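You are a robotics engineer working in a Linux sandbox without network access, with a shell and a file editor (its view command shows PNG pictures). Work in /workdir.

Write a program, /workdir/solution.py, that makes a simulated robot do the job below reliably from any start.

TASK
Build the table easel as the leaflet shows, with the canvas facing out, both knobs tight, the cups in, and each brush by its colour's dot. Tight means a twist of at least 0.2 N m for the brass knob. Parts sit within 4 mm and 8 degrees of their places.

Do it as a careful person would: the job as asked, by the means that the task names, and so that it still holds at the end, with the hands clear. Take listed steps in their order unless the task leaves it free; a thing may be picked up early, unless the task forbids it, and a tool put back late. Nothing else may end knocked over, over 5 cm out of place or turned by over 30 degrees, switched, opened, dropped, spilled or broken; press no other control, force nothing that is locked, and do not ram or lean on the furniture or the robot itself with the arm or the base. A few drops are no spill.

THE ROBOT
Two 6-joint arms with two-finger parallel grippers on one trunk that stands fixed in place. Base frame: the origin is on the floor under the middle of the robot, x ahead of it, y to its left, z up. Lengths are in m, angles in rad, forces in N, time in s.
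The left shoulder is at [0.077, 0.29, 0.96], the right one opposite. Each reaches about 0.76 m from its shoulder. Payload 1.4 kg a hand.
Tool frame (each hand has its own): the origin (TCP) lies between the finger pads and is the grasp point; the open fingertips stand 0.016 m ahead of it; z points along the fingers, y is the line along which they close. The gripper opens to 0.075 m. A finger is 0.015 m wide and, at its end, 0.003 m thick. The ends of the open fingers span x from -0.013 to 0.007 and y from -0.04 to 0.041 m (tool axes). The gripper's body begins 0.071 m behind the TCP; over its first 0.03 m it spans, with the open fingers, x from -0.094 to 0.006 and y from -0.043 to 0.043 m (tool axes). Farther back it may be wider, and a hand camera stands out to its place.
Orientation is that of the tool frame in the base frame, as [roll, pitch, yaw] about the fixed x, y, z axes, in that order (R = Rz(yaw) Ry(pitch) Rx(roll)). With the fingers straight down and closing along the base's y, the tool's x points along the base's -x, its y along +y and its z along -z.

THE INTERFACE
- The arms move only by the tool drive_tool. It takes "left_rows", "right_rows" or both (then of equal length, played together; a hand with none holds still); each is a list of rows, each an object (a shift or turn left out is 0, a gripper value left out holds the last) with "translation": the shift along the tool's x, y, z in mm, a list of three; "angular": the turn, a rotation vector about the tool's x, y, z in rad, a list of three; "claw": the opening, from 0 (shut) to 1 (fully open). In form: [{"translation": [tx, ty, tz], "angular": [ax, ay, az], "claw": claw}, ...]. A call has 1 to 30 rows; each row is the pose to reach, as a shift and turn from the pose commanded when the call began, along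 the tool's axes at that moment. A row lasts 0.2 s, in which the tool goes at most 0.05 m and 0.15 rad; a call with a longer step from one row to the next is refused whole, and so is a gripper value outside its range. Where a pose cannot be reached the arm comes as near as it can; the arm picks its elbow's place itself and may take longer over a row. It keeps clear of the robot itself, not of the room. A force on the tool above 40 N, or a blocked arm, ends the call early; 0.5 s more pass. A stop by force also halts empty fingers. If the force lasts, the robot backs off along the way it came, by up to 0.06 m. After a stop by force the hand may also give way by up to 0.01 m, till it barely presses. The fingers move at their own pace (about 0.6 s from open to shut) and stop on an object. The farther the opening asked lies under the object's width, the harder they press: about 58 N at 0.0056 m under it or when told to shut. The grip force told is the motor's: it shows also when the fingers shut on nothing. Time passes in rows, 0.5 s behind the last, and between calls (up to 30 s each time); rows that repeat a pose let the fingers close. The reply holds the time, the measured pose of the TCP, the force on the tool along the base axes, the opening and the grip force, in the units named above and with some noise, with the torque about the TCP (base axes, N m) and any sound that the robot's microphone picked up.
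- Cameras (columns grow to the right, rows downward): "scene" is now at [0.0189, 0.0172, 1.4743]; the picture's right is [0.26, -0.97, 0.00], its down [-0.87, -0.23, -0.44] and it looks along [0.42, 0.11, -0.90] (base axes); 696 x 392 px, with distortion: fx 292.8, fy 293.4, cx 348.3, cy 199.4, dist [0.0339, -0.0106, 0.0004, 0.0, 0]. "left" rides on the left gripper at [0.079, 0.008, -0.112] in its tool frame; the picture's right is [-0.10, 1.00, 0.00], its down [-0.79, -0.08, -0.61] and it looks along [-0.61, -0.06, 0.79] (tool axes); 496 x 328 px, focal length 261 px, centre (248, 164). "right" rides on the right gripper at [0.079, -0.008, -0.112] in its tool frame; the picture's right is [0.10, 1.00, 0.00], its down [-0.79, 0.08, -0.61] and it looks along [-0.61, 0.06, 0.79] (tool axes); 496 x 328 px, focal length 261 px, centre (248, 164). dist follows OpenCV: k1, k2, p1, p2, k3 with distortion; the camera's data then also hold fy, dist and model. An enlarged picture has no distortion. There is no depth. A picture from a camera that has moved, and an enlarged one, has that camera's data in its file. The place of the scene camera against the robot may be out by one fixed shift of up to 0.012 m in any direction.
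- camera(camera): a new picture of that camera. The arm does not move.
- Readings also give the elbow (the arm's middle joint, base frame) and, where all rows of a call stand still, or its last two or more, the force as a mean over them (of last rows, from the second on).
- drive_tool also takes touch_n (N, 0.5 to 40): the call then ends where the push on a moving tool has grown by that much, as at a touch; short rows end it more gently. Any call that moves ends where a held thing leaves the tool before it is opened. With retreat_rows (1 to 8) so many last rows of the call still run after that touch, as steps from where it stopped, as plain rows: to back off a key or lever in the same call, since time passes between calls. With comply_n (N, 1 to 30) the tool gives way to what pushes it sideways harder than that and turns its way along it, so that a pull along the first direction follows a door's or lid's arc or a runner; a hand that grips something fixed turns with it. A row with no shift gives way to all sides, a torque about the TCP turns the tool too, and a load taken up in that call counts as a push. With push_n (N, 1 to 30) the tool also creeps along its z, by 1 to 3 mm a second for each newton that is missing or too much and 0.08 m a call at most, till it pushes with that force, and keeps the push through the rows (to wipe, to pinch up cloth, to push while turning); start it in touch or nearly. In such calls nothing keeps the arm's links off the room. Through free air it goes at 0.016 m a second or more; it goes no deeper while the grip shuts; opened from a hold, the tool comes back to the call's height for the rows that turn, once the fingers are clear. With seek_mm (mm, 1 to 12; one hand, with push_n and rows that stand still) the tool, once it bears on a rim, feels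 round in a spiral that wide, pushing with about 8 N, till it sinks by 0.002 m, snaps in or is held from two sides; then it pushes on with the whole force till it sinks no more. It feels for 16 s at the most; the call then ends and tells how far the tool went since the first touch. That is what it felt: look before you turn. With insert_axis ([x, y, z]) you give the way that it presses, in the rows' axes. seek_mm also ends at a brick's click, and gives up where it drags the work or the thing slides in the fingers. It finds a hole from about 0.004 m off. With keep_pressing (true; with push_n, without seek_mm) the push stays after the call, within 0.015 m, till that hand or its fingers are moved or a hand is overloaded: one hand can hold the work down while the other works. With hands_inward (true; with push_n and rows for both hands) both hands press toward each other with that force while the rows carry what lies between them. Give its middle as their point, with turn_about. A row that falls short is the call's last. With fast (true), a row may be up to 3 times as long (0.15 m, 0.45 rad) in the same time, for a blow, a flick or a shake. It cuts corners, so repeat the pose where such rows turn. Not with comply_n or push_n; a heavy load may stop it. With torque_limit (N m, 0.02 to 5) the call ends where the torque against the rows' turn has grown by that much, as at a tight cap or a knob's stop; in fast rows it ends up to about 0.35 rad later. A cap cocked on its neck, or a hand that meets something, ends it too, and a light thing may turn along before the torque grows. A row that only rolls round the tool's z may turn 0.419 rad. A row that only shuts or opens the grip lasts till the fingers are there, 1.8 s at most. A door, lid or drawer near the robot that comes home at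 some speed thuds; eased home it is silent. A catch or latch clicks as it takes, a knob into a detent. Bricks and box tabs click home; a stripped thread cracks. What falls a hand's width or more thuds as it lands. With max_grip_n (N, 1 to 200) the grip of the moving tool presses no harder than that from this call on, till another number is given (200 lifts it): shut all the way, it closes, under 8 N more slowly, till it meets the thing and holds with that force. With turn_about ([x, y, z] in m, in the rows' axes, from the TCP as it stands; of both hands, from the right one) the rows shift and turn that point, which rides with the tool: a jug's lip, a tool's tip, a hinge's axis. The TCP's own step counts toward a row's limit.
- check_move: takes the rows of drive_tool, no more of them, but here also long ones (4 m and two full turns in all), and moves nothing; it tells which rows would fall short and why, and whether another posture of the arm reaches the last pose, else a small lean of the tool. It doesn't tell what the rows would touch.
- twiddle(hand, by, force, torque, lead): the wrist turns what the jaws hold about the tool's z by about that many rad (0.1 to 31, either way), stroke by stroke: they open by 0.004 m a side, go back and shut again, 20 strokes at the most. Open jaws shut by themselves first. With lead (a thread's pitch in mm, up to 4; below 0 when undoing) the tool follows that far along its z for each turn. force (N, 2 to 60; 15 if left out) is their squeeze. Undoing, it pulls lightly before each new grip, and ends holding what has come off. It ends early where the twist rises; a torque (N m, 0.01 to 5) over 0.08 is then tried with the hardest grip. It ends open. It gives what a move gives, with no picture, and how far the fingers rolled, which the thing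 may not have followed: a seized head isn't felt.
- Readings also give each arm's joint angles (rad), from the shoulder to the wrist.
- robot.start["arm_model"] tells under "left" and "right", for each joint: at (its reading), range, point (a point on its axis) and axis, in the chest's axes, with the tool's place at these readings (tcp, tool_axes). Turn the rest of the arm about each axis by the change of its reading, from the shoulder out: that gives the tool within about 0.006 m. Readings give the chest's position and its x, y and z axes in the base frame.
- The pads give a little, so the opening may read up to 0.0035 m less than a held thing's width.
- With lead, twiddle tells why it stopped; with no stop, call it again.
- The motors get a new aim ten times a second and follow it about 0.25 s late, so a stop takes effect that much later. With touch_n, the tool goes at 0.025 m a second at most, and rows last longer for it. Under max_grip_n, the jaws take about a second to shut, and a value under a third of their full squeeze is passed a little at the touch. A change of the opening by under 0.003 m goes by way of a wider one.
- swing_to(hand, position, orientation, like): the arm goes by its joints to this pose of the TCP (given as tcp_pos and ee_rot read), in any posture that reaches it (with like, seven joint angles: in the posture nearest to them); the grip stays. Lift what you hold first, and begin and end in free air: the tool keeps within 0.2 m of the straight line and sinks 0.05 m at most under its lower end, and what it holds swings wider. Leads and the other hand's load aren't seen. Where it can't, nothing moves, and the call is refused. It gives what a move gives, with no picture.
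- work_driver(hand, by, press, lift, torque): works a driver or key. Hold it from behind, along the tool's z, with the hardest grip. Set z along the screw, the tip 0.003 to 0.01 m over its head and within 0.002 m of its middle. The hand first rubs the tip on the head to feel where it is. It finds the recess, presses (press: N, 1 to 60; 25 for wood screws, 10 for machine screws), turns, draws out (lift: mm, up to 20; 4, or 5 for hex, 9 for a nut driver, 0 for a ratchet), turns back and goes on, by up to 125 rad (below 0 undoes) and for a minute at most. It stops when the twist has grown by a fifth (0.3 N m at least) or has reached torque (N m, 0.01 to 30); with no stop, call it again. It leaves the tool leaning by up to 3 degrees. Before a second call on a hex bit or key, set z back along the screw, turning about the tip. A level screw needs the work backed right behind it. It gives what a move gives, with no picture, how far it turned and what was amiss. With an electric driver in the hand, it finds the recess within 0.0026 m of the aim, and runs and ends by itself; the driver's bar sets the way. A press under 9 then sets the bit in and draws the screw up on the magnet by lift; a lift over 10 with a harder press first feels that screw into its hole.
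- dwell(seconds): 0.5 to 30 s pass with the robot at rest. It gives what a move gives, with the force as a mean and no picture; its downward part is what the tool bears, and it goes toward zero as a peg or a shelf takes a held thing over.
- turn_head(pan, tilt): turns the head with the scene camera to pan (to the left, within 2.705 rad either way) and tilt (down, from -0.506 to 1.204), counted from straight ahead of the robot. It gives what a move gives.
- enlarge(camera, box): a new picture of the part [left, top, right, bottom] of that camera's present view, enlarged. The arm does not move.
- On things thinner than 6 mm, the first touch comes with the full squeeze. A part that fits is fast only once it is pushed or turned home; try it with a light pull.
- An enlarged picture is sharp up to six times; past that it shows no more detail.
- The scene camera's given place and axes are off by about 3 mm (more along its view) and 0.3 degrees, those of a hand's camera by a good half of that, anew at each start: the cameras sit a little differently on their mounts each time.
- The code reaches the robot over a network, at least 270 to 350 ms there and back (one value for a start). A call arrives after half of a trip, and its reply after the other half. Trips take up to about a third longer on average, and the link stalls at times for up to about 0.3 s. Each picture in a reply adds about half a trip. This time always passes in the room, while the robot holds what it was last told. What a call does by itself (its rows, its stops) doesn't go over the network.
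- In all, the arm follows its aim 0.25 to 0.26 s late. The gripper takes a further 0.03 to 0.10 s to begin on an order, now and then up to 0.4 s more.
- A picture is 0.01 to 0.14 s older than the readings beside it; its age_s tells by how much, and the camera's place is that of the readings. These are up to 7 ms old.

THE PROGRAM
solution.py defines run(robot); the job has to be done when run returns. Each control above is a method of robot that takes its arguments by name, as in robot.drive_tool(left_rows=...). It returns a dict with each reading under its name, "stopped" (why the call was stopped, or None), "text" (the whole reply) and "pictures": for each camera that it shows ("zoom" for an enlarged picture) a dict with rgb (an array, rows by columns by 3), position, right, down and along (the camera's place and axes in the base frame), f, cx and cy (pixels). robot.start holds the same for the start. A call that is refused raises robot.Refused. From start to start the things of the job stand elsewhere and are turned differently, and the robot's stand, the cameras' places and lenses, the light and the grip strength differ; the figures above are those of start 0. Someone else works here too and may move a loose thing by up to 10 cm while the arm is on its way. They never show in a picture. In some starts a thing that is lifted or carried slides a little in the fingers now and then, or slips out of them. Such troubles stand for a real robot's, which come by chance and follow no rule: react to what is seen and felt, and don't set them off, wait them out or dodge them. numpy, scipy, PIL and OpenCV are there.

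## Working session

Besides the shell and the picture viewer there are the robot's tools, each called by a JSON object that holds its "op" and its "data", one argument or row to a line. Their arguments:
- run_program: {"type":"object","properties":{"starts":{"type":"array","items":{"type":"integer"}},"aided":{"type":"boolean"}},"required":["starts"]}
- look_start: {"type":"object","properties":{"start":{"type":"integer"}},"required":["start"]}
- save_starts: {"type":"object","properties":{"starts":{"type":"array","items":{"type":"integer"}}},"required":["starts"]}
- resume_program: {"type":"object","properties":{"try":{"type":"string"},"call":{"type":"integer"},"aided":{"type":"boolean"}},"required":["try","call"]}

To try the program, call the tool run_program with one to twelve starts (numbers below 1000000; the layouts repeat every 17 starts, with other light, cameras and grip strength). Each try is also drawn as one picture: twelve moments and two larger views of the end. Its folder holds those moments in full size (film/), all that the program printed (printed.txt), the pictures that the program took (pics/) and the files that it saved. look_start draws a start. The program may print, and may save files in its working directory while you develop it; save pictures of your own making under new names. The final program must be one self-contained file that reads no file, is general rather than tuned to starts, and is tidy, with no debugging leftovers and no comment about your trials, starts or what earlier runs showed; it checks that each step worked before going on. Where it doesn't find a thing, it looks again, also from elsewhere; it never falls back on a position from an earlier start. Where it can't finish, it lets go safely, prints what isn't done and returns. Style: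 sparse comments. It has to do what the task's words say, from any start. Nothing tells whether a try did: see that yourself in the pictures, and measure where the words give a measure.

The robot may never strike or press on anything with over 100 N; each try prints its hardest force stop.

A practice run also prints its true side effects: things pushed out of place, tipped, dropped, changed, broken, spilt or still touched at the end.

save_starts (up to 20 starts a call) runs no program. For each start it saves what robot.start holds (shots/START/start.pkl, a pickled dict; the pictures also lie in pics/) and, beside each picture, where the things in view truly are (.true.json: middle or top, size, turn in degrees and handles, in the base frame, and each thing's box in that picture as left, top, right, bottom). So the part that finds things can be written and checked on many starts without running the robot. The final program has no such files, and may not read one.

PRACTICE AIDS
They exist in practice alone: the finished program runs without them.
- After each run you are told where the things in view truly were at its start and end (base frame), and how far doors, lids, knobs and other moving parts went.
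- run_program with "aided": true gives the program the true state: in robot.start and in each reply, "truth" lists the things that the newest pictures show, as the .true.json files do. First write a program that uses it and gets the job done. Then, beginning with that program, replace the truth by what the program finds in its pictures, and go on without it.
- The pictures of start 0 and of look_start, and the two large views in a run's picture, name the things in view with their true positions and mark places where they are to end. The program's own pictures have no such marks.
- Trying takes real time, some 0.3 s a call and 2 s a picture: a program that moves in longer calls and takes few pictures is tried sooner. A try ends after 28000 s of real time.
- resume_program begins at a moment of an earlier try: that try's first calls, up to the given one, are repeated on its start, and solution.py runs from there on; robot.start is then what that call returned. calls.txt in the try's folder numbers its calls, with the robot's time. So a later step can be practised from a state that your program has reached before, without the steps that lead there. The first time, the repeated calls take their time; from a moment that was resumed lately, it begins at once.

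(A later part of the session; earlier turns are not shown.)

```bash
cd /workdir && cat src/d_models.py src/e_vision.py
```

```text
from c_shape import *  #dev


# ---------------------------------------------------------------- the kit and the robot
# The easel's frame: origin on the mat between the mortises, x to the back, y to the left.
# Every part is drawn as it sits in the finished easel; the peg points along its own z.

POSTS = (70, -70)
BASE_TOP = 27.8
CUP_HOLES = [(-92.7, y) for y in (30, -30)]
BRUSH_HOLES = [(-92.7, y) for y in (118, 80, -80, -118)]
DOT_X = -107.4
PEG_HOLE, SHOULDER, STUD_TIP = 53, 205, 228
MORTISE_DEPTH, CUP_DEPTH, BRUSH_DEPTH, LEDGE_AT = 22.8, 16, 22, 60
MAT_THICK, REST_HEIGHT = 8.7, 10
BRUSH_COLOURS = ('red', 'yellow', 'green', 'blue')
ROUND = ('cup', 'knob', 'peg', *BRUSH_COLOURS)
BARS = ('brace', 'ledge', 'clamp', 'rail')
WEIGHTS = {'upright': 0.4, 'brace': 0.4, 'ledge': 0.7, 'clamp': 0.6, 'rail': 0.3, 'canvas': 0.6, 'knob': 0.4, 'cup': 0.3}


def base_shape():
    s = Shape().box((-114.7, -70.7), span(270), (0, BASE_TOP), 'wood').box((25.3, 50.1), span(102), (0, 19.3))
    for y in POSTS:
        s.box((-70.7, 54.8), span(38, y), (0, BASE_TOP), 'wood').slot(0, y, BASE_TOP, 14.2, 20.3)
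    for x, y in CUP_HOLES:
        s.ring((x, y, BASE_TOP), 15.5)
    for x, y in BRUSH_HOLES:
        s.ring((x, y, BASE_TOP), 7.4).ring((DOT_X, y, BASE_TOP + 0.3), 4.4)
    return s.done()


def fence_shape():
    s = Shape()
    for k in (-1, 1):
        s.box((-123.3, -115.9), span(29.6, 70 * k), (0, 11.4)).box((-109.5, -75), span(7.6, 139.6 * k), (0, 11.4))
    return s.done()


def rests_shape():
    s = Shape()
    for x, y in itertools.product((-70, 10), (190, 260, 330, 390)):
        s.box(span(7.8, x), span(27.8, y), (0, REST_HEIGHT))
    return s.done()


def bar_shape(xs, length, paint, lip=None):
    s = Shape().box(xs, span(length), (0, 11.8), paint)
    if lip:
        s.box((xs[0], xs[0] + 5), span(length), lip, paint)
    for y in POSTS:
        s.slot(0, y, 11.8, 15.7, 21.7).slot(0, y, 0, 15.7, 21.7, -1)
    return s.done()


def rail_shape():
    s = Shape().box(span(27.7), span(179.7), (0, 9.8), 'walnut')
    for y in POSTS:
        s.ring((0, y, 9.8), 8.5).ring((0, y, 9.8), 5.6)
    return s.done()


def upright_shape():
    levels = ((5.3, 8.3, 0), (6.9, 9.9, 3), (6.9, 9.9, 195), (3.2, 6.2, SHOULDER))
    s = Shape().hull([(i * x, j * y, z) for x, y, z in levels for i in (-1, 1) for j in (-1, 1)], 'wood')
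    s.lathe([(2.9, SHOULDER), (2.9, 223), (0.7, STUD_TIP)], rims=())
    return s.ring((-7, 0, PEG_HOLE), 3.1, -EX).ring((7, 0, PEG_HOLE), 3.1, EX).done()


def peg_shape():
    head = [p for z in (-19.4, 0) for p in circle(8, 0.5) * 7 / math.cos(math.pi / 8) + EZ * z]
    s = Shape().hull(head).lathe([(2.9, 0), (2.9, 25), (1.5, 28)], 'walnut', rims=())
    for n, z in itertools.product(circle(8), (-15, -10, -5)):
        s.spot((7 * n + EZ * z) * MM, n, 'walnut')
    return s.done()


def cup_shape():
    s = Shape().lathe([(14.2, 0), (15, 2), (15, 40)], 'white').ring((0, 0, 40), 11.8)
    for p in circle(16):
        s.spot((13.4 * p + EZ * 40) * MM, EZ, 'white')
    return s.done()


def knob_shape():
    s = Shape().lathe([(12.9, 5), (12.9, 13), (12, 14)], rims=(0, 2)).lathe([(8, 0), (8, 5)], rims=(0,))
    for p in circle(16):
        s.spot((8 * p + EZ * 14) * MM, EZ, 'brass')
        s.spot((10.5 * p + EZ * 5) * MM, -EZ, 'brass')
        s.spot((12.9 * p + EZ * 9) * MM, p, 'brass')
    return s.ring((0, 0, 14), 3.2).ring((0, 0, 0), 3.2, -EZ).done()


def brush_shape(colour):
    s = Shape().lathe([(5.5, 0), (6.9, 3), (6.9, 66)], colour, rims=(0,))
    return s.lathe([(7.2, 66), (7.2, 88)], rims=(0,)).lathe([(7.55, 88), (7.55, 106)]).done()


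def canvas_shape():
    s = Shape().box(span(12.9), span(159.2), (0, 99.5))
    for y, z in itertools.product((-10, 0, 10), (20, 35, 50, 65, 80)):
        s.spot(np.array([-6.45, y, z]) * MM, -EX, 'pink')
        s.spot(np.array([6.45, y, z]) * MM, EX, 'white')
    for y in range(-70, 71, 20):
        s.spot(np.array([0, y, 99.5]) * MM, EZ, 'white')
    return s.done()


SHAPES = {
    'upright': upright_shape(), 'peg': peg_shape(), 'cup': cup_shape(), 'knob': knob_shape(),
    'canvas': canvas_shape(), 'rail': rail_shape(), 'brace': bar_shape(span(31.8), 189.6, 'wood'),
    'ledge': bar_shape((-27.8, 15.8), 209.6, 'teal', (11.8, 23.6)),
    'clamp': bar_shape((-30, 15.8), 183.8, 'pink', (-6.8, 0)),
    **{colour: brush_shape(colour) for colour in BRUSH_COLOURS}}
BASE = base_shape()
MAT = Shape(60).box((-179.8, 119.3), span(838.8), (-MAT_THICK, 0)).done()
PROPS = [fence_shape(), rests_shape()]
RACKS = [Shape().box((-19.7, 89.8), span(39.8, -190), (0, 19.6)).done(),
         Shape().box((-9.9, 20.1), (-409.6, -235), (0, 17.7)).done(),
         Shape().box((64.5, 72.2), span(69.6, -325), (0, 14.4)).box((87.8, 95.5), span(69.6, -325), (0, 14.4)).done()]
TABLE = Shape(2000).block((-260, 600), (-700, 1200), (-60, -MAT_THICK)).done()
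LEAFLET = Shape(100).block((135, 250), (-60, 520), (0, 240)).done()
TRUNK = (Shape(100).block((-100, 138), span(880), (860, 895)).rod((-30, 0, 900), (-30, 0, 1550), 70)
         .rod((60, 300, 890), (60, 300, 1000), 50).rod((60, -300, 890), (60, -300, 1000), 50).done())


def finger_shape(side):
    s = Shape(5)
    levels = [(16, -5.5, 5.5, 0, 2), (-12, -30.5, 6, 0, 7.5), (-57, -70, 6, 2.5, 28)]
    for pair in zip(levels, levels[1:]):
        s.hull([(x, side * y, z) for z, *xs, y0, y1 in pair for x in xs for y in (y0, y1)])
    s.solid([(x, side * y, z) for x, z in ((-45, -30), (-94, -52), (-94, -70), (-45, -70)) for y in (2, 21)])
    return s.block((-45, 6) if side < 0 else (-94, -45), (side * 2, side * 36), (-72, -57)).block((-94, 6), (2 * side, 28 * side), (-70, -57)).done()


def camera_shape(side):
    lean = rot(EZ * 0.1 * side) @ rot(EY * -0.66)
    s = Shape(6).rod((-20, 2 * side, -120), (85, 8 * side, -122), 5, 4)
    s.solid(np.array(list(itertools.product((-12, 12), repeat=3))) @ lean.T + (87, 8.7 * side, -122))
    return s.done()


OPENING = 0.075
FINGERS = {side: finger_shape(side) for side in (-1, 1)}
CAMERAS = {side: camera_shape(side) for side in (-1, 1)}
PALM = (Shape(12).block((-94, 6), span(86), (-91, -60)).block((-93, -70), span(26), (-110, -90))
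        .rod((-44, 0, -90), (-44, 0, -190), 28.5).done())
WRIST = (Shape(12).rod((28, 0, -74), (92, 0, -74), 31).block((-15, 45), span(76), (-45, 20))
         .block((28, 72), span(60), (-74, -20)).done())
FOREARM = (Shape(30).block((0, 245), span(56), span(56, 58)).block((-30, 90), span(90), (-30, 85))
           .rod((245, -35, 60), (245, 35, 60), 31).done())
from d_models import *  #dev


# ---------------------------------------------------------------- pictures and edge fitting

GAMMA = 2.0
LINEAR = (255 * (np.arange(256) / 255) ** GAMMA).astype(np.float32)
MIX = np.array([[0.3, 0.5, 0.2], [0.8, -0.8, 0], [0.25, 0.25, -0.5]], np.float32)


PAINTS = {  # hue, saturation and value, once the mat has been balanced to MAT_COLOUR
    'pink': ((312, 359), (0.22, 1), (50, 999)), 'teal': ((166, 196), (0.35, 1), (30, 999)),
    'walnut': ((0, 48), (0.17, 0.62), (15, 128)), 'white': ((0, 360), (0, 0.14), (105, 999)),
    'brass': ((35, 68), (0.55, 1), (35, 200)), 'wood': ((24, 44), (0.26, 0.63), (55, 999)),
    'red': ((-14, 17), (0.5, 1), (50, 999)), 'yellow': ((46, 66), (0.55, 1), (85, 999)),
    'green': ((75, 128), (0.4, 1), (40, 999)), 'blue': ((198, 240), (0.35, 1), (45, 999))}
MAT_COLOUR = np.array([105, 130, 115])


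class View:
    """A picture without distortion. It is placed where its eye is now believed to be."""

    def __init__(self, picture, eye):
        self.eye, self.rgb = eye, np.ascontiguousarray(picture['rgb'], np.uint8)
        self.f, self.c = picture['f'], np.array([picture['cx'], picture['cy']]) - 0.5
        if picture.get('dist') is not None:
            K = np.array([[self.f, 0, self.c[0]], [0, picture.get('fy', self.f), self.c[1]], [0, 0, 1]])
            square = np.array([[self.f, 0, self.c[0]], [0, self.f, self.c[1]], [0, 0, 1]])
            self.rgb = cv2.undistort(self.rgb, K, np.array(picture['dist'], float), None, square)
        u, _, vt = np.linalg.svd(np.array([picture['right'], picture['down'], picture['along']], float).T)
        self.told = pose(picture['position'], u @ vt)
        self.size = np.array(self.rgb.shape[1::-1])
        self._tones = self._distances = self._hsv = None

    @property
    def T(self):
        return self.eye.camera

    def project(self, X, T=None):
        P = apply(inv(self.T if T is None else T), X)
        return P[..., :2] / np.maximum(P[..., 2:], 1e-3) * self.f + self.c

    def inside(self, uv, margin=3):
        return ((uv > margin) & (uv < self.size - 1 - margin)).all(-1)

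    def ray(self, uv):
        uv = (np.asarray(uv, float) - self.c) / self.f
        return unit(np.concatenate([uv, np.ones_like(uv[..., :1])], -1) @ self.T[:3, :3].T)

    def on_level(self, uv, z):
        ray = self.ray(uv)
        return self.T[:3, 3] + ray * (z - self.T[2, 3]) / np.minimum(ray[..., 2:], -1e-3)

    def painted(self, paint):
        if self._hsv is None:
            balanced = cv2.GaussianBlur((self.rgb * self.eye.gains).astype(np.float32), (0, 0), 0.8)
            self._hsv = cv2.cvtColor(balanced, cv2.COLOR_RGB2HSV)
        (h0, h1), (s0, s1), (v0, v1) = PAINTS[paint]
        h, s, v = np.moveaxis(self._hsv, 2, 0)
        return ((h - h0) % 360 <= h1 - h0) & (s >= s0) & (s <= s1) & (v >= v0) & (v <= v1)

    def pixels(self, uv):
        u, v = np.moveaxis(np.clip(uv + 0.5, 0, self.size - 1).astype(np.int32), -1, 0)
        return v, u

    def tones(self):
        """Brightness and two colour differences, in linear light."""
        if self._tones is None:
            self._tones = cv2.transform(cv2.GaussianBlur(LINEAR[self.rgb], (0, 0), 0.7), MIX)
        return self._tones

    def distances(self):
        """For eight directions, each pixel's distance from the nearest edge that runs that way."""
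        if self._distances is None:
            tones = cv2.transform(cv2.GaussianBlur(self.rgb.astype(np.float32), (0, 0), 1.0), MIX)
            gx, gy = cv2.Sobel(tones, -1, 1, 0), cv2.Sobel(tones, -1, 0, 1)
            best = (gx * gx + gy * gy).argmax(2)[..., None]
            scale = 1000 / (tones[..., 0] + 50)
            gx, gy = (np.take_along_axis(g, best, 2)[..., 0] * scale for g in (gx, gy))
            edge = cv2.Canny(gx.astype(np.int16), gy.astype(np.int16), 130, 220, L2gradient=True) > 0
            way = np.arctan2(gy, gx) / math.pi * 8
            maps = [edge & (np.abs((way - k + 4) % 8 - 4) < 0.95) for k in range(8)]
            self._distances = np.stack([cv2.distanceTransform((~m).astype(np.uint8), cv2.DIST_L2, 3) for m in maps])
            self._distances[:, [0, -1], :] = self._distances[:, :, [0, -1]] = 99
            np.minimum(self._distances, 99, out=self._distances)
        return self._distances

    def crossings(self, uv, normal, reach):
        """Along each normal: the offsets of the edges met and their strengths (0 to 1)."""
        d = np.arange(-reach - 2, reach + 3, dtype=np.float32)
        line = 0
        for t in (-1.5, 0, 1.5):
            p = uv + t * normal[:, ::-1] * [1, -1]
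            xy = (p[:, None] + d[None, :, None] * normal[:, None]).astype(np.float32)
            line = line + cv2.remap(self.tones(), xy, None, cv2.INTER_LINEAR, borderMode=cv2.BORDER_REPLICATE) / 3
        g = np.linalg.norm(line[:, 2:] - line[:, :-2], axis=2)
        a, b, c = g[:, :-2], g[:, 1:-1], g[:, 2:]
        peak = (b > a) & (b >= c)
        offset = d[2:-2] + np.where(peak, (c - a) / np.maximum(2 * (2 * b - a - c), 1e-6), 0)
        level = (np.maximum(line[:, 2:-2, 0], 0.5) / 255) ** (1 / GAMMA)
        contrast = (b / (GAMMA * level ** (GAMMA - 1) * (255 * level + 50) * 0.07)) ** 3
        return offset, peak * contrast / (1 + contrast)


def unhidden(eye, X, blockers):
    keep = np.ones(len(X), bool)
    for shape, T, grow in blockers:
        if keep.any():
            back = inv(T)
            keep[keep] = ~shape.hides(apply(back, eye), apply(back, X[keep]), grow)
    return keep


def in_the_way(eye, middle, radius, blockers):
    """Those blockers that may stand between the eye and a ball."""
    if not blockers:
        return []
    offsets = np.array([apply(T, s.middle) for s, T, _ in blockers]) - eye
    ray = middle - eye
    along = np.clip(offsets @ ray / (ray @ ray), 0, 1)
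    apart = np.linalg.norm(offsets - along[:, None] * ray, axis=1) - along * radius
    return [b for b, d in zip(blockers, apart) if d < b[0].radius + 0.015]


def way_of(normal):
    return np.round(np.arctan2(normal[:, 1], normal[:, 0]) / math.pi * 8).astype(int) % 8


class Sight:
    """A shape in a view. The unknowns x (unit normal beforehand) nudge it by moves @ x, the camera by sways @ x.
    Riders are blockers that are given in the camera's frame."""

    def __init__(self, view, shape, T, moves, sways, blockers=(), riders=(), thing=None):
        self.view, self.shape, self.T, self.moves, self.sways = view, shape, T, moves, sways
        self.blockers = in_the_way(view.T[:3, 3], apply(T, shape.middle), shape.radius, blockers)
        self.riders, self.thing = riders, thing

    def shown(self, X, C):
        keep = self.view.inside(self.view.project(X, C)) & ((X - C[:3, 3]) @ C[:3, 2] > 0.03)
        keep[keep] = unhidden(C[:3, 3], X[keep], [(s, C @ T, grow) for s, T, grow in self.riders] + self.blockers)
        return keep

    def colours(self, x):
        """For each painted spot in sight, whether the picture has its colour."""
        C, T = nudged(self.view.T, self.sways @ x), nudged(self.T, self.moves @ x)
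        eye = apply(inv(T), C[:3, 3])
        X, normal = self.shape.spots[:, :3], self.shape.spots[:, 3:]
        keep = ((unit(eye - X) * normal).sum(1) > 0.4) & ~self.shape.hides(eye, X, -0.3 * MM)
        keep &= self.shown(apply(T, X), C)
        X, paints = apply(T, X[keep]), self.shape.paints[keep]
        hits = [self.view.painted(p)[self.view.pixels(self.view.project(X[paints == p], C))] for p in set(paints)]
        return np.concatenate(hits + [[]])

    def prepare(self, x, step):
        view = self.view
        C, T = nudged(view.T, self.sways @ x), nudged(self.T, self.moves @ x)
        eye = C[:3, 3]
        X, tangent, index = self.shape.sample(apply(inv(T), eye), step / view.f)
        X, tangent = apply(T, X), tangent @ T[:3, :3].T
        keep = self.shown(X, C)
        self.X, tangent, self.index = X[keep], tangent[keep] @ C[:3, :3], index[keep]
        P = (self.X - eye) @ C[:3, :3]
        flat = P[:, :2] / P[:, 2:]
        self.uv = flat * view.f + view.c
        self.normal = unit(tangent[:, :2] - flat * tangent[:, 2:])[:, ::-1] * [1, -1]
        faces = self.shape.edges[self.index]
        outward = unit(faces[:, 6:9] + faces[:, 9:12]) @ T[:3, :3].T * np.hypot(0.15 * MM, 0.3 * P[:, 2:] / view.f)
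        rates, self.swell = [], 0
        for k in (0, 1):
            g = (C[:3, k] - flat[:, k:k + 1] * C[:3, 2]) * view.f / P[:, 2:]
            self.swell = self.swell + (g * outward).sum(1) * self.normal[:, k]
            rates.append(np.hstack([g, np.cross(self.X - T[:3, 3], g)]) @ self.moves
                         - np.hstack([g, np.cross(self.X - eye, g)]) @ self.sways)
        self.rates = np.stack(rates, 1)
        self.J = (self.rates * self.normal[:, :, None]).sum(1)
        sight = apply(inv(T), eye) - faces[:, :3]
        bevel = (np.minimum((faces[:, 6:9] * sight).sum(1), (faces[:, 9:12] * sight).sum(1)) > 0) & (faces[:, 13] >= 0)
        shared = np.bincount(self.index)[self.index] * np.where(bevel, 0.8, 0.03)
        self.trust = 1 / (0.8 + len(P) / 150 + shared)


def search(sights, x, rng, tries=1500):
    """Coarse search for the unknowns, by annealed sampling on the edge maps. Gives distinct candidates."""
    for s in sights:
        s.prepare(x, 5)
    total = sum(len(s.uv) for s in sights)
    if total < 6:
        return [x]
    stride = total // 260 + 1
    parts = []
    for s in sights:
        if len(s.uv):
            way = way_of(s.normal[::stride])
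            parts.append((s.view, s.uv[::stride].astype(np.float32), s.rates[::stride].astype(np.float32), way))
    count = sum(len(p[1]) for p in parts)
    J = np.vstack([s.J for s in sights])
    gains, basis = np.linalg.eigh(J.T @ J / len(J))
    gains = np.sqrt(np.maximum(gains, 1e-9))

    def score(xs, width):
        hits = 0
        for view, uv, rates, way in parts:
            d = (xs - x).T.astype(np.float32)
            u = np.clip(uv[:, :1] + rates[:, 0] @ d + 0.5, 0, view.size[0] - 1).astype(np.int32)
            v = np.clip(uv[:, 1:] + rates[:, 1] @ d + 0.5, 0, view.size[1] - 1).astype(np.int32)
            hits = hits + (1 / (1 + (view.distances()[way[:, None], v, u] / width) ** 2)).sum(0)
        return hits / count - 0.004 * (xs * xs).sum(1)

    width = float(np.clip(gains.max() / 4, 2, 9))
    xs = x + (rng.normal(size=(tries, len(x))) * np.where(gains > width / 2, 1.3, 0.3)) @ basis.T
    xs[0] = x
    while True:
        xs = xs[np.argsort(-score(xs, width))[:300]]
        seen = (xs @ basis) * gains
        chosen, free = [], np.ones(len(xs), bool)
        while free.any() and len(chosen) < 12:
            chosen.append(int(free.argmax()))
            free &= np.linalg.norm(seen - seen[chosen[-1]], axis=1) > max(width * 0.7, 2)
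        xs = xs[chosen]
        if width < 1.6:
            return list(xs[:3])
        steps = rng.normal(size=(len(xs), 50, len(x))) * np.minimum(0.35 * width / gains, 0.6)
        steps[:, 0] = 0
        xs = (xs[:, None] + steps @ basis.T).reshape(-1, len(x))
        width *= 0.75


def refine(sights, x, widths=(3.0, 1.5, 0.9), step=4):
    """Robust least squares on the edges near the outline. Gives x, its covariance and a score.
    In each sight the shape may look a little swollen or shrunk."""
    n, score = len(x), 0.0
    x = np.append(x, np.zeros(len(sights)))
    H = np.eye(len(x))
    for width in widths:
        found = []
        for s, own in zip(sights, np.eye(len(sights))):
            s.prepare(x[:n], step)
            s.match = np.zeros(len(s.uv))
            if len(s.uv):
                found.append((s, np.hstack([s.J, np.outer(s.swell, own)]),
                              *s.view.crossings(s.uv, s.normal, int(2.5 * width + 2))))
        if not found:
            break
        J, offset, strength = (np.vstack([f[k] for f in found]) for k in (1, 2, 3))
        trust = np.concatenate([s.trust for s, *_ in found])
        start = x * (np.arange(len(x)) < n)
        for w in (width, width, 0.8 * width, 0.7 * width):
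            miss = offset - (J @ (x - start))[:, None]
            like = strength * np.exp(-0.5 * (miss / w) ** 2)
            share = like / (like.sum(1, keepdims=True) + 0.15)
            H = np.eye(len(x)) + (J.T * (share.sum(1) * trust)) @ J
            x = x + np.linalg.solve(H, J.T @ ((share * miss).sum(1) * trust) - x)
        match = (np.minimum(2 * strength, 1) * np.exp(-0.5 * (offset - (J @ (x - start))[:, None]) ** 2)).max(1)
        score = match.mean() - 0.004 * x @ x
        for s, b in zip(sights, x[n:]):  #dev
            s.b = b  #dev
        for s, *_ in found:
            s.match, match = match[:len(s.J)], match[len(s.J):]
    return x[:n], np.linalg.inv(H)[:n, :n], score


class Fit:
    """The unknowns that best explain some sights; match is the share of the outline that lies on edges."""

    def __init__(self, sights, tries=1500):
        x = np.zeros(sights[0].moves.shape[1])
        if tries:
            starts = search(sights, x, np.random.default_rng(0), tries)
            x = max((refine(sights, s, (2.5, 1.2), 7) for s in starts), key=lambda r: r[2])[0]
        self.x, self.cov, _ = refine(sights, x, (1.5, 0.9) if tries else (3.0, 1.5, 0.9))
        self.sights = sights
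        match = np.concatenate([s.match for s in sights])
        self.count, self.match = len(match), match.sum() / max(len(match), 1)

    def colour(self):
        hits = np.concatenate([s.colours(self.x) for s in self.sights])
        return (hits.sum() + 1.5) / (len(hits) + 2)

    def evidence(self):
        return self.count * (self.match - 0.45 - 0.5 * (1 - self.colour()) ** 2) - self.x @ self.x
```

```bash
cd /workdir && cat src/f_robot.py
```

```text
from e_vision import *  #dev


# ---------------------------------------------------------------- what is believed about robot and parts

class Setback(Exception):
    """A step did not go as planned."""


class Belief:
    """One joint Gaussian over the errors of all that is estimated; each owner has a block in it."""

    def __init__(self):
        self.cov, self.owners = np.zeros((0, 0)), []

    def claim(self, owner, cov):
        self.cov = block_diag(self.cov, cov)
        self.owners.append(owner)
        return slice(len(self.cov) - len(cov), len(self.cov))

    def rates(self, block, M):
        out = np.zeros((6, len(self.cov)))
        out[:, block] = M
        return out

    def blur(self, block, cov, keep=1.0):
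        self.cov[block] *= keep
        self.cov[:, block] *= keep
        self.cov[block, block] += cov

    def whiten(self, rates):
        """Nudges with these rates as L @ x with x unit normal, and what x tells about all errors."""
        L = np.linalg.cholesky(rates @ self.cov @ rates.T + 1e-9 * np.eye(len(rates)))
        return L, np.linalg.solve(L, rates @ self.cov).T

    def learn(self, fit):
        change = fit.gain @ fit.x
        self.cov -= fit.gain @ (np.eye(len(fit.x)) - fit.cov) @ fit.gain.T
        for owner in self.owners:
            owner.correct(change[owner.block])


class Thing:
    """A part. Its place counts from the room, or from the tool of the arm that holds it."""

    def __init__(self, kind, belief):
        self.kind, self.belief = kind, belief
        self.block = belief.claim(self, spread(0, 0))
        self.place = self.arm = None
        self.fitted = False

    @property
    def shape(self):
        return SHAPES[self.kind]

    @property
    def T(self):
        return self.arm.H @ self.place if self.arm else self.place

    @property
    def middle(self):
        return apply(self.T, self.shape.middle)

    def put(self, place, cov, arm=None, about=None):
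        self.forget()
        self.place, self.arm = place, arm
        if arm:
            arm.held = self
        self.blur(cov, 0.0, about)

    def forget(self):
        if self.arm:
            self.arm.held = None
        self.place = self.arm = None

    def blur(self, cov, keep=1.0, about=None):
        """Adds doubt: about the grasp point if held, else about the middle or a given point."""
        if about is None:
            about = np.zeros(3) if self.arm else self.middle
        M = lever(self.place[:3, 3] - about)
        if self.kind in ROUND:
            M = M @ block_diag(np.eye(3), np.eye(3) - np.outer(self.place[:3, 2], self.place[:3, 2]))
        self.belief.blur(self.block, M @ cov @ M.T, keep)

    def doubt(self):
        d = np.diag(self.belief.cov)[self.block]
        return math.sqrt(abs(d[:3].sum() + np.median(d[3:]) * self.shape.radius ** 2))

    def rates(self):
        if not self.arm:
            return self.belief.rates(self.block, np.eye(6))
        return self.arm.rates_at(self.T) + self.belief.rates(self.block, np.kron(np.eye(2), self.arm.H[:3, :3]))

    def correct(self, change):
        if self.place is not None:
            self.place = nudged(self.place, change)


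class Finger:
    def __init__(self, arm, side):
        self.arm, self.side = arm, side

    @property
    def shape(self):
        return FINGERS[self.side]

    @property
    def T(self):
        return self.arm.H @ pose(EY * self.side * self.arm.width / 2)

    def rates(self):
        return self.arm.rates_at(self.T)


class Eye:
    """What the head's camera and the hands' cameras have in common."""
    gains = np.ones(3)

    def picture(self, around=None, margin=0.03):
        """The whole view, or the part round some points enlarged."""
        zoom = 1
        if around is not None:
            uv = self.whole.project(np.atleast_2d(around))
            pad = margin * self.whole.f / norm(np.atleast_2d(around).mean(0) - self.camera[:3, 3])
            zoom = min(6, (self.whole.size / (np.ptp(uv, axis=0) + 2 * pad)).min())
        if zoom < 1.2:
            view = self.whole = View(self.robot.camera(camera=self.name)['pictures'][self.name], self)
        else:
            size = np.ceil(self.whole.size / zoom)
            corner = np.clip((uv.min(0) + uv.max(0) - size) / 2, 0, self.whole.size - size).round()
            box = [int(v) for v in (*corner, *(corner + size))]
            view = View(self.robot.enlarge(camera=self.name, box=box)['pictures']['zoom'], self)
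        self.told(view.told)
        view.n = getattr(self.robot, 'n', 0)  #dev
        return view


class Head(Eye):
    name = 'scene'

    def __init__(self, robot, belief):
        self.robot, self.belief = robot, belief
        self.block = belief.claim(self, spread(0, 0))
        self.camera = self.whole = None

    def turn(self, pan, tilt):
        self.robot.turn_head(pan=pan, tilt=tilt)
        self.robot.dwell(seconds=0.5)
        self.camera = None
        self.belief.blur(self.block, spread(4, 0.007), 0.0)
        return self.picture()

    def told(self, T):
        if self.camera is None:
            self.camera = T
        self.belief.blur(self.block, spread(0.05, 0.0001))

    def rates(self):
        return self.belief.rates(self.block, np.eye(6))

    def correct(self, change):
        if self.camera is not None:
            self.camera = nudged(self.camera, change)


class Arm(Eye):
    """An arm with its camera. Poses are true ones: pictures teach it how far its readings are off."""
    ERRORS = np.array([
        [0.025] * 6,                                   # the joints' zeros
        [0.0, 0.004, 0.004, 0.015, 0.02, 0.02],        # sag for each N m
        [0.0, 0.002, 0.002, 0.004, 0.004, 0.004],      # play taken up by gravity
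        [0.002] * 6,                                   # play taken up by the last move
        [0.005] * 6,                                   # the joints' gains
        [0.0012, 0.0012, 0.0012, 0.002, 0.002, 0.003], # what changes from stop to stop
        [0.009, 0.009, 0.009, 0.008, 0.008, 0.008],    # the shoulder's place
        [0.0018, 0.0018, 0.003, 0.004, 0.004, 0.004]]) # the camera's place on the hand
    USUAL = np.array([0, 0.5, -0.2, -0.9, 0, 0])
    STIFFNESS = np.array([80, 80, 80, 10, 10, 10])

    def __init__(self, robot, name, belief):
        self.robot, self.name, self.belief = robot, name, belief
        self.side = 1 if name == 'left' else -1
        self.chain = Chain(robot.start['arm_model'][name], np.array(robot.start['chest position']))
        self.block = belief.claim(self, np.diag(self.ERRORS.ravel() ** 2))
        self.errors, self.drift, self.angles = np.zeros((8, 6)), np.zeros(6), None
        self.fingers = [Finger(self, side) for side in (-1, 1)]
        self.whole = View(robot.start['pictures'][name], self)
        self.aim = self.pose_in(robot.start)
        self.lens = inv(self.aim) @ self.whole.told
        self.parked, self.grip_limit, self.trim, self.held = False, 200, np.zeros(3), None
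        self.read(robot.start)

    def pose_in(self, reply):
        return pose(reply[self.name + '_tcp_pos'], from_rpy(reply[self.name + '_ee_rot']))

    def read(self, reply):
        self.width, self.grip = reply[self.name + '_gripper_width'], reply[self.name + '_finger_force']
        self.force = np.array(reply.get(self.name + '_mean force', reply[self.name + '_force']))
        self.torque = np.array(reply[self.name + '_torque'])
        self.stands_at(self.pose_in(reply))

    def told(self, T):
        self.stands_at(T @ inv(self.lens))

    def stands_at(self, reading):
        angles = self.chain.solve(reading)
        if self.angles is not None:
            keep = math.exp(-0.01 - norm(angles - self.angles) / 0.2)
            self.unsettle(1 - keep ** 2, keep)
        self.reading, self.angles = reading, angles
        self.lag = self.chain.solve(self.aim) - angles
        self.terms = self.error_terms(angles, self.STIFFNESS * (self.lag - np.clip(self.lag, -0.005, 0.005)))
        self.correct(np.zeros(self.errors.size))

    def unsettle(self, amount, keep=1.0):
        block = slice(self.block.start + 30, self.block.start + 36)
        self.belief.blur(block, np.diag(self.ERRORS[5] ** 2) * amount, keep)

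    def error_terms(self, q, effort):
        T, points, axes = self.chain.forward(q)
        centres = np.vstack([(points[1:4] + points[2:5]) / 2, apply(T, [[-0.044, 0, -0.15], [-0.04, 0, -0.085]])])
        weights = np.triu(np.ones((6, 6)))[:, 1:] * [12.8, 9.8, 4.9, 3.9, 6.9]
        moment = weights @ centres - weights.sum(1, keepdims=True) * points
        load = moment[:, 0] * axes[:, 1] - moment[:, 1] * axes[:, 0] - effort
        return np.array([np.ones(6), load, np.tanh(load / 0.05), self.drift, q - self.USUAL, np.ones(6)])

    def correct(self, change):
        self.errors += change.reshape(8, 6)
        self.mount = shifted(turned_about(np.eye(4), self.chain.shoulder, self.errors[6, 3:]), self.errors[6, :3])
        self.q = self.angles + (self.terms * self.errors[:6]).sum(0)
        self.H = self.tool(self.q)
        self.camera = self.H @ self.lens @ nudged(np.eye(4), self.errors[7])

    def rates_at(self, T):
        J = self.chain.jacobian(self.q)
        M = np.hstack([J * term for term in self.terms] + [lever(self.H[:3, 3] - self.chain.shoulder), 0 * J])
        return self.belief.rates(self.block, lever(T[:3, 3] - self.H[:3, 3]) @ M)

    def rates(self):
        out = self.rates_at(self.camera)
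        out[:, self.block.stop - 6:self.block.stop] = np.kron(np.eye(2), self.camera[:3, :3])
        return out

    def tool(self, q):
        return self.mount @ self.chain.forward(q)[0]

    def joints(self, H):
        return self.chain.solve(inv(self.mount) @ H)

    def slack(self, q):
        return np.minimum(self.chain.slack(q - self.q + self.angles), self.chain.slack(q) + 0.02)

    def body(self, q, width):
        """The shapes of forearm, wrist, palm, camera and the two fingers, each with its pose."""
        fore, wrist, H = (self.mount @ T for T in self.chain.links(q))
        return [(FOREARM, fore), (WRIST, wrist), (PALM, H), (CAMERAS[self.side], H)] + [
            (FINGERS[side], H @ pose(EY * side * width / 2)) for side in (-1, 1)]

    def command(self, H, force=np.zeros(3), point=np.zeros(3)):
        """The pose to ask for so that the tool truly gets to H, bears its load and presses with a force at a point."""
        q, wrench = self.joints(shifted(H, self.trim)), np.append(force, np.cross(point - H[:3, 3], force))
        if self.held:
            lift = EZ * WEIGHTS.get(self.held.kind, 0.1)
            wrench += np.append(lift, np.cross(H[:3, :3] @ apply(self.held.place, self.held.shape.middle), lift))
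        effort = wrench @ self.chain.jacobian(q)
        terms = self.error_terms(q - self.q + self.angles, effort)
        terms[[3, 5]] *= math.exp(-norm(q - self.q) / 0.2)
        q = q - (terms * self.errors[:6]).sum(0) + effort / self.STIFFNESS
        return self.chain.forward(self.chain.within_reach(q))[0]

    def send(self, aims, jaws=None, **options):
        """Plays commanded poses, one a row. Gives why the arm was stopped, or None."""
        while aims:
            steps = list(itertools.takewhile(lambda M: norm(rotvec(M[:3, :3])) < 2.6,
                                             (inv(self.aim) @ A for A in aims[:30])))
            rows = [{'translation': (M[:3, 3] / MM).tolist(), 'angular': rotvec(M[:3, :3]).tolist()} for M in steps]
            if jaws is not None:
                rows[0]['claw'] = float(np.clip(jaws / OPENING, 0, 1))
            reply = self.robot.drive_tool(**{self.name + '_rows': rows}, **options)
            for step in np.diff(self.chain.solve(np.array([self.aim] + aims[:len(rows)])), axis=0):
                self.drift = np.clip(self.drift + step / 0.007, -1, 1)
            self.aim, aims = aims[len(rows) - 1], aims[len(rows):]
            self.unsettle(0.1, 0.95)
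            self.read(reply)
            self.parked = False
            if reply['stopped']:
                note('stopped', reply['stopped'])  #dev
                self.aim = self.reading
                return reply['stopped']
        return None

    def play(self, aims, jaws=None, pace=0.045):
        """Goes through commanded poses on straight lines, no more than pace in a row."""
        rows = [self.aim]
        for aim in aims:
            start, step = rows[-1], gap(aim, rows[-1])
            count = math.ceil(max(norm(step[:3]) / pace, norm(step[3:]) / 0.14, 1))
            rows += [nudged(start, step * k / count) for k in range(1, count + 1)]
        if self.send(rows[1:], jaws):
            raise Setback('the %s arm met something' % self.name)

    def glide(self, poses, pace=0.012, jaws=None):
        self.play([self.command(H) for H in poses], jaws, pace)

    def reach(self, poses, within=1.5 * MM, pace=0.008):
        """Glides through free air, then makes up for what the last pose was missed by."""
        self.glide(poses, pace)
        for _ in range(4):
            off = poses[-1][:3, 3] - self.H[:3, 3]
            note('   reach', off / MM)  #dev
            if norm(off) < within:
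                break
            self.trim = np.clip(self.trim + 0.7 * off, -6 * MM, 6 * MM)
            self.glide(poses[-1:])
            within *= 1.15

    def twist(self, point, axis):
        """The torque that the joints exert about a line."""
        motion = np.append(np.cross(axis, self.H[:3, 3] - point), axis)
        return float(self.STIFFNESS * self.lag @ np.linalg.solve(self.chain.jacobian(self.q), motion))

    def set_jaws(self, width, limit=200):
        options = {'max_grip_n': limit} if limit != self.grip_limit else {}
        self.grip_limit = limit
        self.send([self.aim] * 2, width, **options)

    def swing_to(self, aim):
        self.read(self.robot.swing_to(hand=self.name, position=aim[:3, 3].tolist(), orientation=to_rpy(aim[:3, :3])))
        self.aim = aim
```

```bash
cd /workdir && cat src/g_world.py
```

```text
from f_robot import *  #dev


# ---------------------------------------------------------------- finding and following the parts

PARTS = ('canvas', 'ledge', 'clamp', 'rail', *BRUSH_COLOURS, 'upright', 'upright', 'brace',
         'cup', 'cup', 'knob', 'knob', 'peg', 'peg')
RESTS = {  # the ways in which a part can lie, as turns about its y; the usual ones come first
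    'canvas': ([0], [90]), 'ledge': ([0], [-90, 90, 164]), 'clamp': ([0, 9.4], [-90, 90, 180]),
    'rail': ([0], [90]), 'brace': ([0], [90]), 'upright': ([0], [90]), 'peg': ([90], [0]),
    'cup': ([0], [90, 180]), 'knob': ([0], [90, 180]), **{colour: ([0], [90]) for colour in BRUSH_COLOURS}}


def resting(kind, degrees):
    """A part's pose on the plane z = 0, its middle over the origin."""
    T = spin(EY, degrees)
    X = apply(T, SHAPES[kind].points)
    return shifted(T, -np.array([*(X.min(0) + X.max(0))[:2] / 2, X[:, 2].min()]))


class World:
    def __init__(self, robot):
        self.robot, self.belief = robot, Belief()
        self.head = Head(robot, self.belief)
        self.arms = [Arm(robot, name, self.belief) for name in ('left', 'right')]
        self.things = [Thing(kind, self.belief) for kind in PARTS]
        self.kit = None

    def known(self):
        return [t for t in self.things if t.place is not None]

    def other(self, arm):
        return self.arms[arm is self.arms[0]]

    def blockers(self, eye, but=None):
        """What hides things from an eye: that which stands in the room, and that which rides with it."""
        room = [(s, self.kit, -0.3 * MM) for s in [BASE] + PROPS + RACKS if s is not but]
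        room += [(t.shape, t.T, 0.3 * MM) for t in self.known() if t is not but and t.arm is not eye]
        riders = [(t.shape, t.T, 1.5 * MM) for t in self.known() if t is not but and t.arm is eye]
        for arm in self.arms:
            body = arm.body(arm.q, arm.width)
            fingers = [(f.shape, f.T, 1.2 * MM) for f in arm.fingers if f is not but]
            if arm is eye:
                riders += fingers + [(PALM, arm.H, 3 * MM)]
            else:
                room += fingers + [(s, T, 4 * MM) for s, T in body[:4]]
        return room, [(s, inv(eye.camera) @ T, grow) for s, T, grow in riders]

    def weigh(self, views, things, fixtures=(), tries=1500):
        """Fits things, and the cameras along with them, to the views."""
        owners = list(dict.fromkeys(v.eye for v in views)) + things
        L, gain = self.belief.whiten(np.vstack([o.rates() for o in owners]))
        rows = dict(zip(owners, L.reshape(-1, 6, len(L))))
        sights = []
        for v in views:
            sights += [Sight(v, t.shape, t.T, rows[t], rows[v.eye], *self.blockers(v.eye, t), t) for t in things]
            sights += [Sight(v, s, self.kit, 0 * L[:6], rows[v.eye], *self.blockers(v.eye, s)) for s in fixtures]
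        fit = Fit(sights, tries)
        fit.gain = gain
        return fit

    def in_view(self, view, shape, T):
        middle = apply(T, shape.middle)
        depth = (middle - view.T[:3, 3]) @ view.T[:3, 2]
        if depth < shape.radius:
            return depth > -shape.radius
        return view.inside(view.project(middle), -1.3 * shape.radius / depth * view.f)

    def orient(self, view, but=()):
        """Places a camera by the board and the well known parts; parts that are not where they were get doubted."""
        marks = [t for t in self.known() if not t.arm and t not in but and t.doubt() < 1.5 * MM
                 and self.in_view(view, t.shape, t.T)]
        fixtures = [s for s in [BASE] + PROPS + RACKS if self.in_view(view, s, self.kit)] + [MAT]
        for tries in (1500, 6000):
            fit = self.weigh([view], marks, fixtures, tries)
            before = view.T  #dev
            if fit.count < 40 or fit.match > 0.5:
                break
            if view.eye is not self.head and tries == 1500:
                view.eye.unsettle(25)
        if fit.count < 40 or fit.match < 0.5:
            note('orient FAILED' if fit.count >= 40 else '  orient none', view.eye.name, fit.count, fit.match)  #dev
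            return False
        self.belief.learn(fit)
        note('  orient', view.eye.name, fit.count, fit.match, fit.x @ fit.x, gap(view.T, before) / MM)  #dev
        for s in fit.sights:
            if s.thing and len(s.match) > 25 and s.match.mean() < 0.35:
                note('doubt', s.thing.kind, len(s.match), s.match.mean())  #dev
                s.thing.blur(spread(2, 0.03))
        self.balance(view)
        return True

    def balance(self, view):
        grid = itertools.product(np.linspace(MAT.low[0], MAT.high[0], 22)[1:-1], np.linspace(-0.4, 0.4, 60), [0])
        X = apply(self.kit, list(grid))
        X = X[Sight(view, MAT, self.kit, None, None, *self.blockers(view.eye)).shown(X, view.T)]
        if len(X) > 200:
            view.eye.gains = MAT_COLOUR / np.median(view.rgb[view.pixels(view.project(X))], axis=0)

    def follow(self, thing, views, tries=1500):
        """Refines a part's pose. True if it was seen, False if it is not there, None if it is out of sight."""
        views = [v for v in views if self.in_view(v, thing.shape, thing.T)]
        if not views:
            return None
        fit = self.weigh(views, [thing], tries=tries)
        before = thing.T  #dev
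        if fit.count < 16:
            return None
        seen = fit.match > 0.5 + 2 / fit.count and fit.colour() > 0.3
        if seen:
            self.belief.learn(fit)
        note('  follow' if seen else 'follow FAILED', thing.kind, *[f'{s.view.eye.name[0]}{len(s.match)}:{s.match.sum() / max(len(s.match), 1):.2f}/{getattr(s, "b", 0):.1f}' for s in fit.sights], 'col', fit.colour(), 'x2', fit.x @ fit.x, gap(thing.T, before) / MM)  #dev
        return bool(seen)

    def look(self, views, thing=None):
        """Takes in new views. Tells whether the given part was seen in them."""
        for view in views:
            self.orient(view, [thing])
        seen = self.follow(thing, views) if thing else None
        for other in self.known():
            if other is not thing and not other.arm and other.doubt() > 1.5 * MM:
                self.follow(other, views, 500)
        for view in views:  #dev
            keep_view(self, view)  #dev
        check(self, thing, len(views))  #dev
        return seen

    def find_kit(self, view):
        """Finds the green mat and fits the board's outlines to the picture."""
        hsv = cv2.cvtColor(cv2.GaussianBlur(view.rgb.astype(np.float32), (0, 0), 1.2), cv2.COLOR_RGB2HSV)
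        best = None
        for hues in ((62, 172), (100, 200), (48, 120)):
            mask = cv2.morphologyEx(cv2.inRange(hsv, (hues[0], 0.08, 50), (hues[1], 0.34, 220)),
                                    cv2.MORPH_OPEN, np.ones((3, 3)))
            _, labels, stats, _ = cv2.connectedComponentsWithStats(mask)
            for label in np.flatnonzero(stats[1:, cv2.CC_STAT_AREA] > 3000) + 1:
                eye = view.T[:3, 3]
                flat = view.on_level(np.argwhere(labels == label)[:, ::-1], eye[2] - 1) - eye
                a, b, c, _ = cv2.boxPoints(cv2.minAreaRect(flat[:, :2].astype(np.float32)))
                short, long = sorted((a - b, c - b), key=norm)
                middle = eye + np.array([*(a + c) / 2, -1]) * (MAT.high[1] - MAT.low[1]) / norm(long)
                for turn in (0, math.pi):
                    kit = pose(middle, rot(EZ * (heading(short) + turn))) @ pose(-EX * MAT.middle[0])
                    moves = np.diag([0.015, 0.015, 0.015, 0, 0, 0.03])
                    fit = Fit([Sight(view, s, kit, moves, 0 * moves) for s in [MAT, BASE] + RACKS], 4000)
                    if best is None or fit.match > best[0]:
                        best = fit.match, nudged(kit, moves @ fit.x)
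            if best and best[0] > 0.55:
                note('kit', best[0], best[1][:3, 3] / MM, heading(best[1][:3, 0]) / DEG)  #dev
                self.kit = best[1]
                self.balance(view)
                return True
        return False

    def likely_poses(self, thing, view, rests):
        """Poses on the table at which the part's outline and colour fit a view, the best first."""
        shape, eye = thing.shape, view.T[:3, 3]
        paint = shape.paints[0]
        mask = view.painted(paint).astype(np.uint8)
        lookalikes = [(t.shape, t.T) for t in self.known() if paint in t.shape.paints or t.kind == 'canvas']
        for s, T in lookalikes + [(s, self.kit) for s in [BASE] * (paint == 'wood')]:
            for corners in s.corners:
                if ((apply(T, corners) - eye) @ view.T[:3, 2]).min() > 0.03:
                    cv2.fillConvexPoly(mask, cv2.convexHull(view.project(apply(T, corners)).astype(np.int32)), 0)
        near = cv2.blur(mask.astype(np.float32), (int(0.012 * view.f / (eye[2] - self.kit[2, 3])) + 1,) * 2) > 0.15
        grid = np.stack(np.meshgrid(np.arange(-0.3, 0.24, 0.003), np.arange(-0.62, 0.66, 0.003), [0.0]), -1)
        grid = apply(self.kit, grid.reshape(-1, 3))
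        found, still = [], np.zeros((6, 1))
        for degrees in rests:
            rest = resting(thing.kind, degrees)
            heart = apply(rest, shape.spots[shape.paints == paint, :3].mean(0))
            rest = shifted(rest, -heart * [1, 1, 0])
            uv = view.project(grid + EZ * heart[2])
            places = grid[view.inside(uv) & near[view.pixels(uv)]]
            cells, members = np.unique((places[:, :2] / 0.12).round(), axis=0, return_inverse=True)
            reach = np.linalg.norm(apply(rest, shape.points)[:, :2], axis=1).max()
            turns = 1 if thing.kind in ROUND and degrees != 90 else 4 * int(np.clip(reach / 0.004, 4, 18))
            for cell, yaw in itertools.product(range(len(cells)), np.arange(turns) * 360 / turns):
                here, lie = places[members.ravel() == cell], pose(R=self.kit[:3, :3]) @ spin(EZ, yaw) @ rest
                scale = view.f / norm(here.mean(0) - eye)
                sight = Sight(view, shape, shifted(lie, here.mean(0)), still, still)
                sight.prepare(np.zeros(1), shape.radius * scale / 6)
                if len(sight.X) > 15:
                    v, u = view.pixels(view.project(sight.X + (here - here.mean(0))[:, None]))
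                    score = (1 / (1 + (view.distances()[way_of(sight.normal), v, u] / (0.002 * scale)) ** 2)).mean(1)
                    found += [(score[k], shifted(lie, here[k])) for k in np.argsort(-score)[:12:3]]
        chosen = []
        for score, T in sorted(found, key=lambda f: -f[0])[:400]:
            if score > 0.4 and len(chosen) < 10 and all(
                    norm(apply(T, shape.middle) - apply(U, shape.middle)) > 0.008 or norm(gap(T, U)[3:]) > 0.6 for U in chosen):
                chosen.append(T)
        return [self.set_down(thing, T, eye) for T in chosen]

    def set_down(self, thing, T, eye):
        """Slides a pose along the line of sight onto the lowest level at which the part has room."""
        racked = T[2, 2] > 0.9 and thing.shape.high[2] > 0.09
        below = [(s, self.kit) for s in [MAT] + ([] if racked else [BASE] + PROPS + RACKS)]
        ray = apply(T, thing.shape.middle) - eye
        foot = apply(T, thing.shape.points)[:, 2].min() - self.kit[2, 3]
        for level in (-MAT_THICK, 0, REST_HEIGHT + thing.shape.low[2] / MM, REST_HEIGHT, 19, BASE_TOP):
            lower = shifted(T, ray * (level * MM - foot) / ray[2])
            if clearance([(thing.shape, shifted(lower, EZ * up)) for up in (0, 0.005, 0.01)], below, 0) > -2 * MM:
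                break
        return lower

    def best_pose(self, thing, poses, view):
        """Fits the part from each pose; gives the poses that are borne out, the best first."""
        fits = []
        for T in poses:
            self.suppose(thing, T)
            fit = self.weigh([view], [thing], tries=400)
            T = nudged(T, fit.sights[0].moves @ fit.x)
            others = [(t.shape, t.T) for t in self.known() if t is not thing] + [(LEAFLET, self.kit)]
            if fit.count > 15 and fit.evidence() > 0 and clearance([(thing.shape, T)], others, 0) > -4 * MM:
                fits.append((fit.evidence(), T))
        thing.place = None
        return [T for _, T in sorted(fits, key=lambda f: -f[0])]

    def suppose(self, thing, T):
        lean = min(0.2, 0.004 / thing.shape.radius)
        thing.put(T, spread(3, np.array([lean, lean, 0.12])))

    def find(self, thing, views):
        """Looks for a part all over the views, and confirms it in an enlarged picture."""
        thing.forget()
        for rests in RESTS[thing.kind]:
            for view in views:
                poses = self.best_pose(thing, self.likely_poses(thing, view, rests), view)
                for _ in range(2):
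                    if not poses:
                        break
                    middle = apply(poses[0], thing.shape.middle)
                    close = view.eye.picture(apply(poses[0], thing.shape.points))
                    here = [norm(apply(T, thing.shape.middle) - middle) < 0.02 for T in poses]
                    for T in self.best_pose(thing, itertools.compress(poses, here), close)[:1]:
                        self.suppose(thing, T)
                        if self.follow(thing, [close]):
                            keep_view(self, close)  #dev
                            return True
                    thing.place = None
                    poses = [T for T, done in zip(poses, here) if not done]
        return False

    def overviews(self):
        """Three enlarged pictures that cover the table round the mat."""
        views = []
        for y in (-0.33, 0.35, 0.0):
            corners = [(x, y + dy, z) for x, z in ((-0.25, 0), (0.1, 0.2)) for dy in (-0.22, 0.22)]
            views.append(self.head.picture(apply(self.kit, corners), 0.0))
            self.orient(views[-1])
        return views
```

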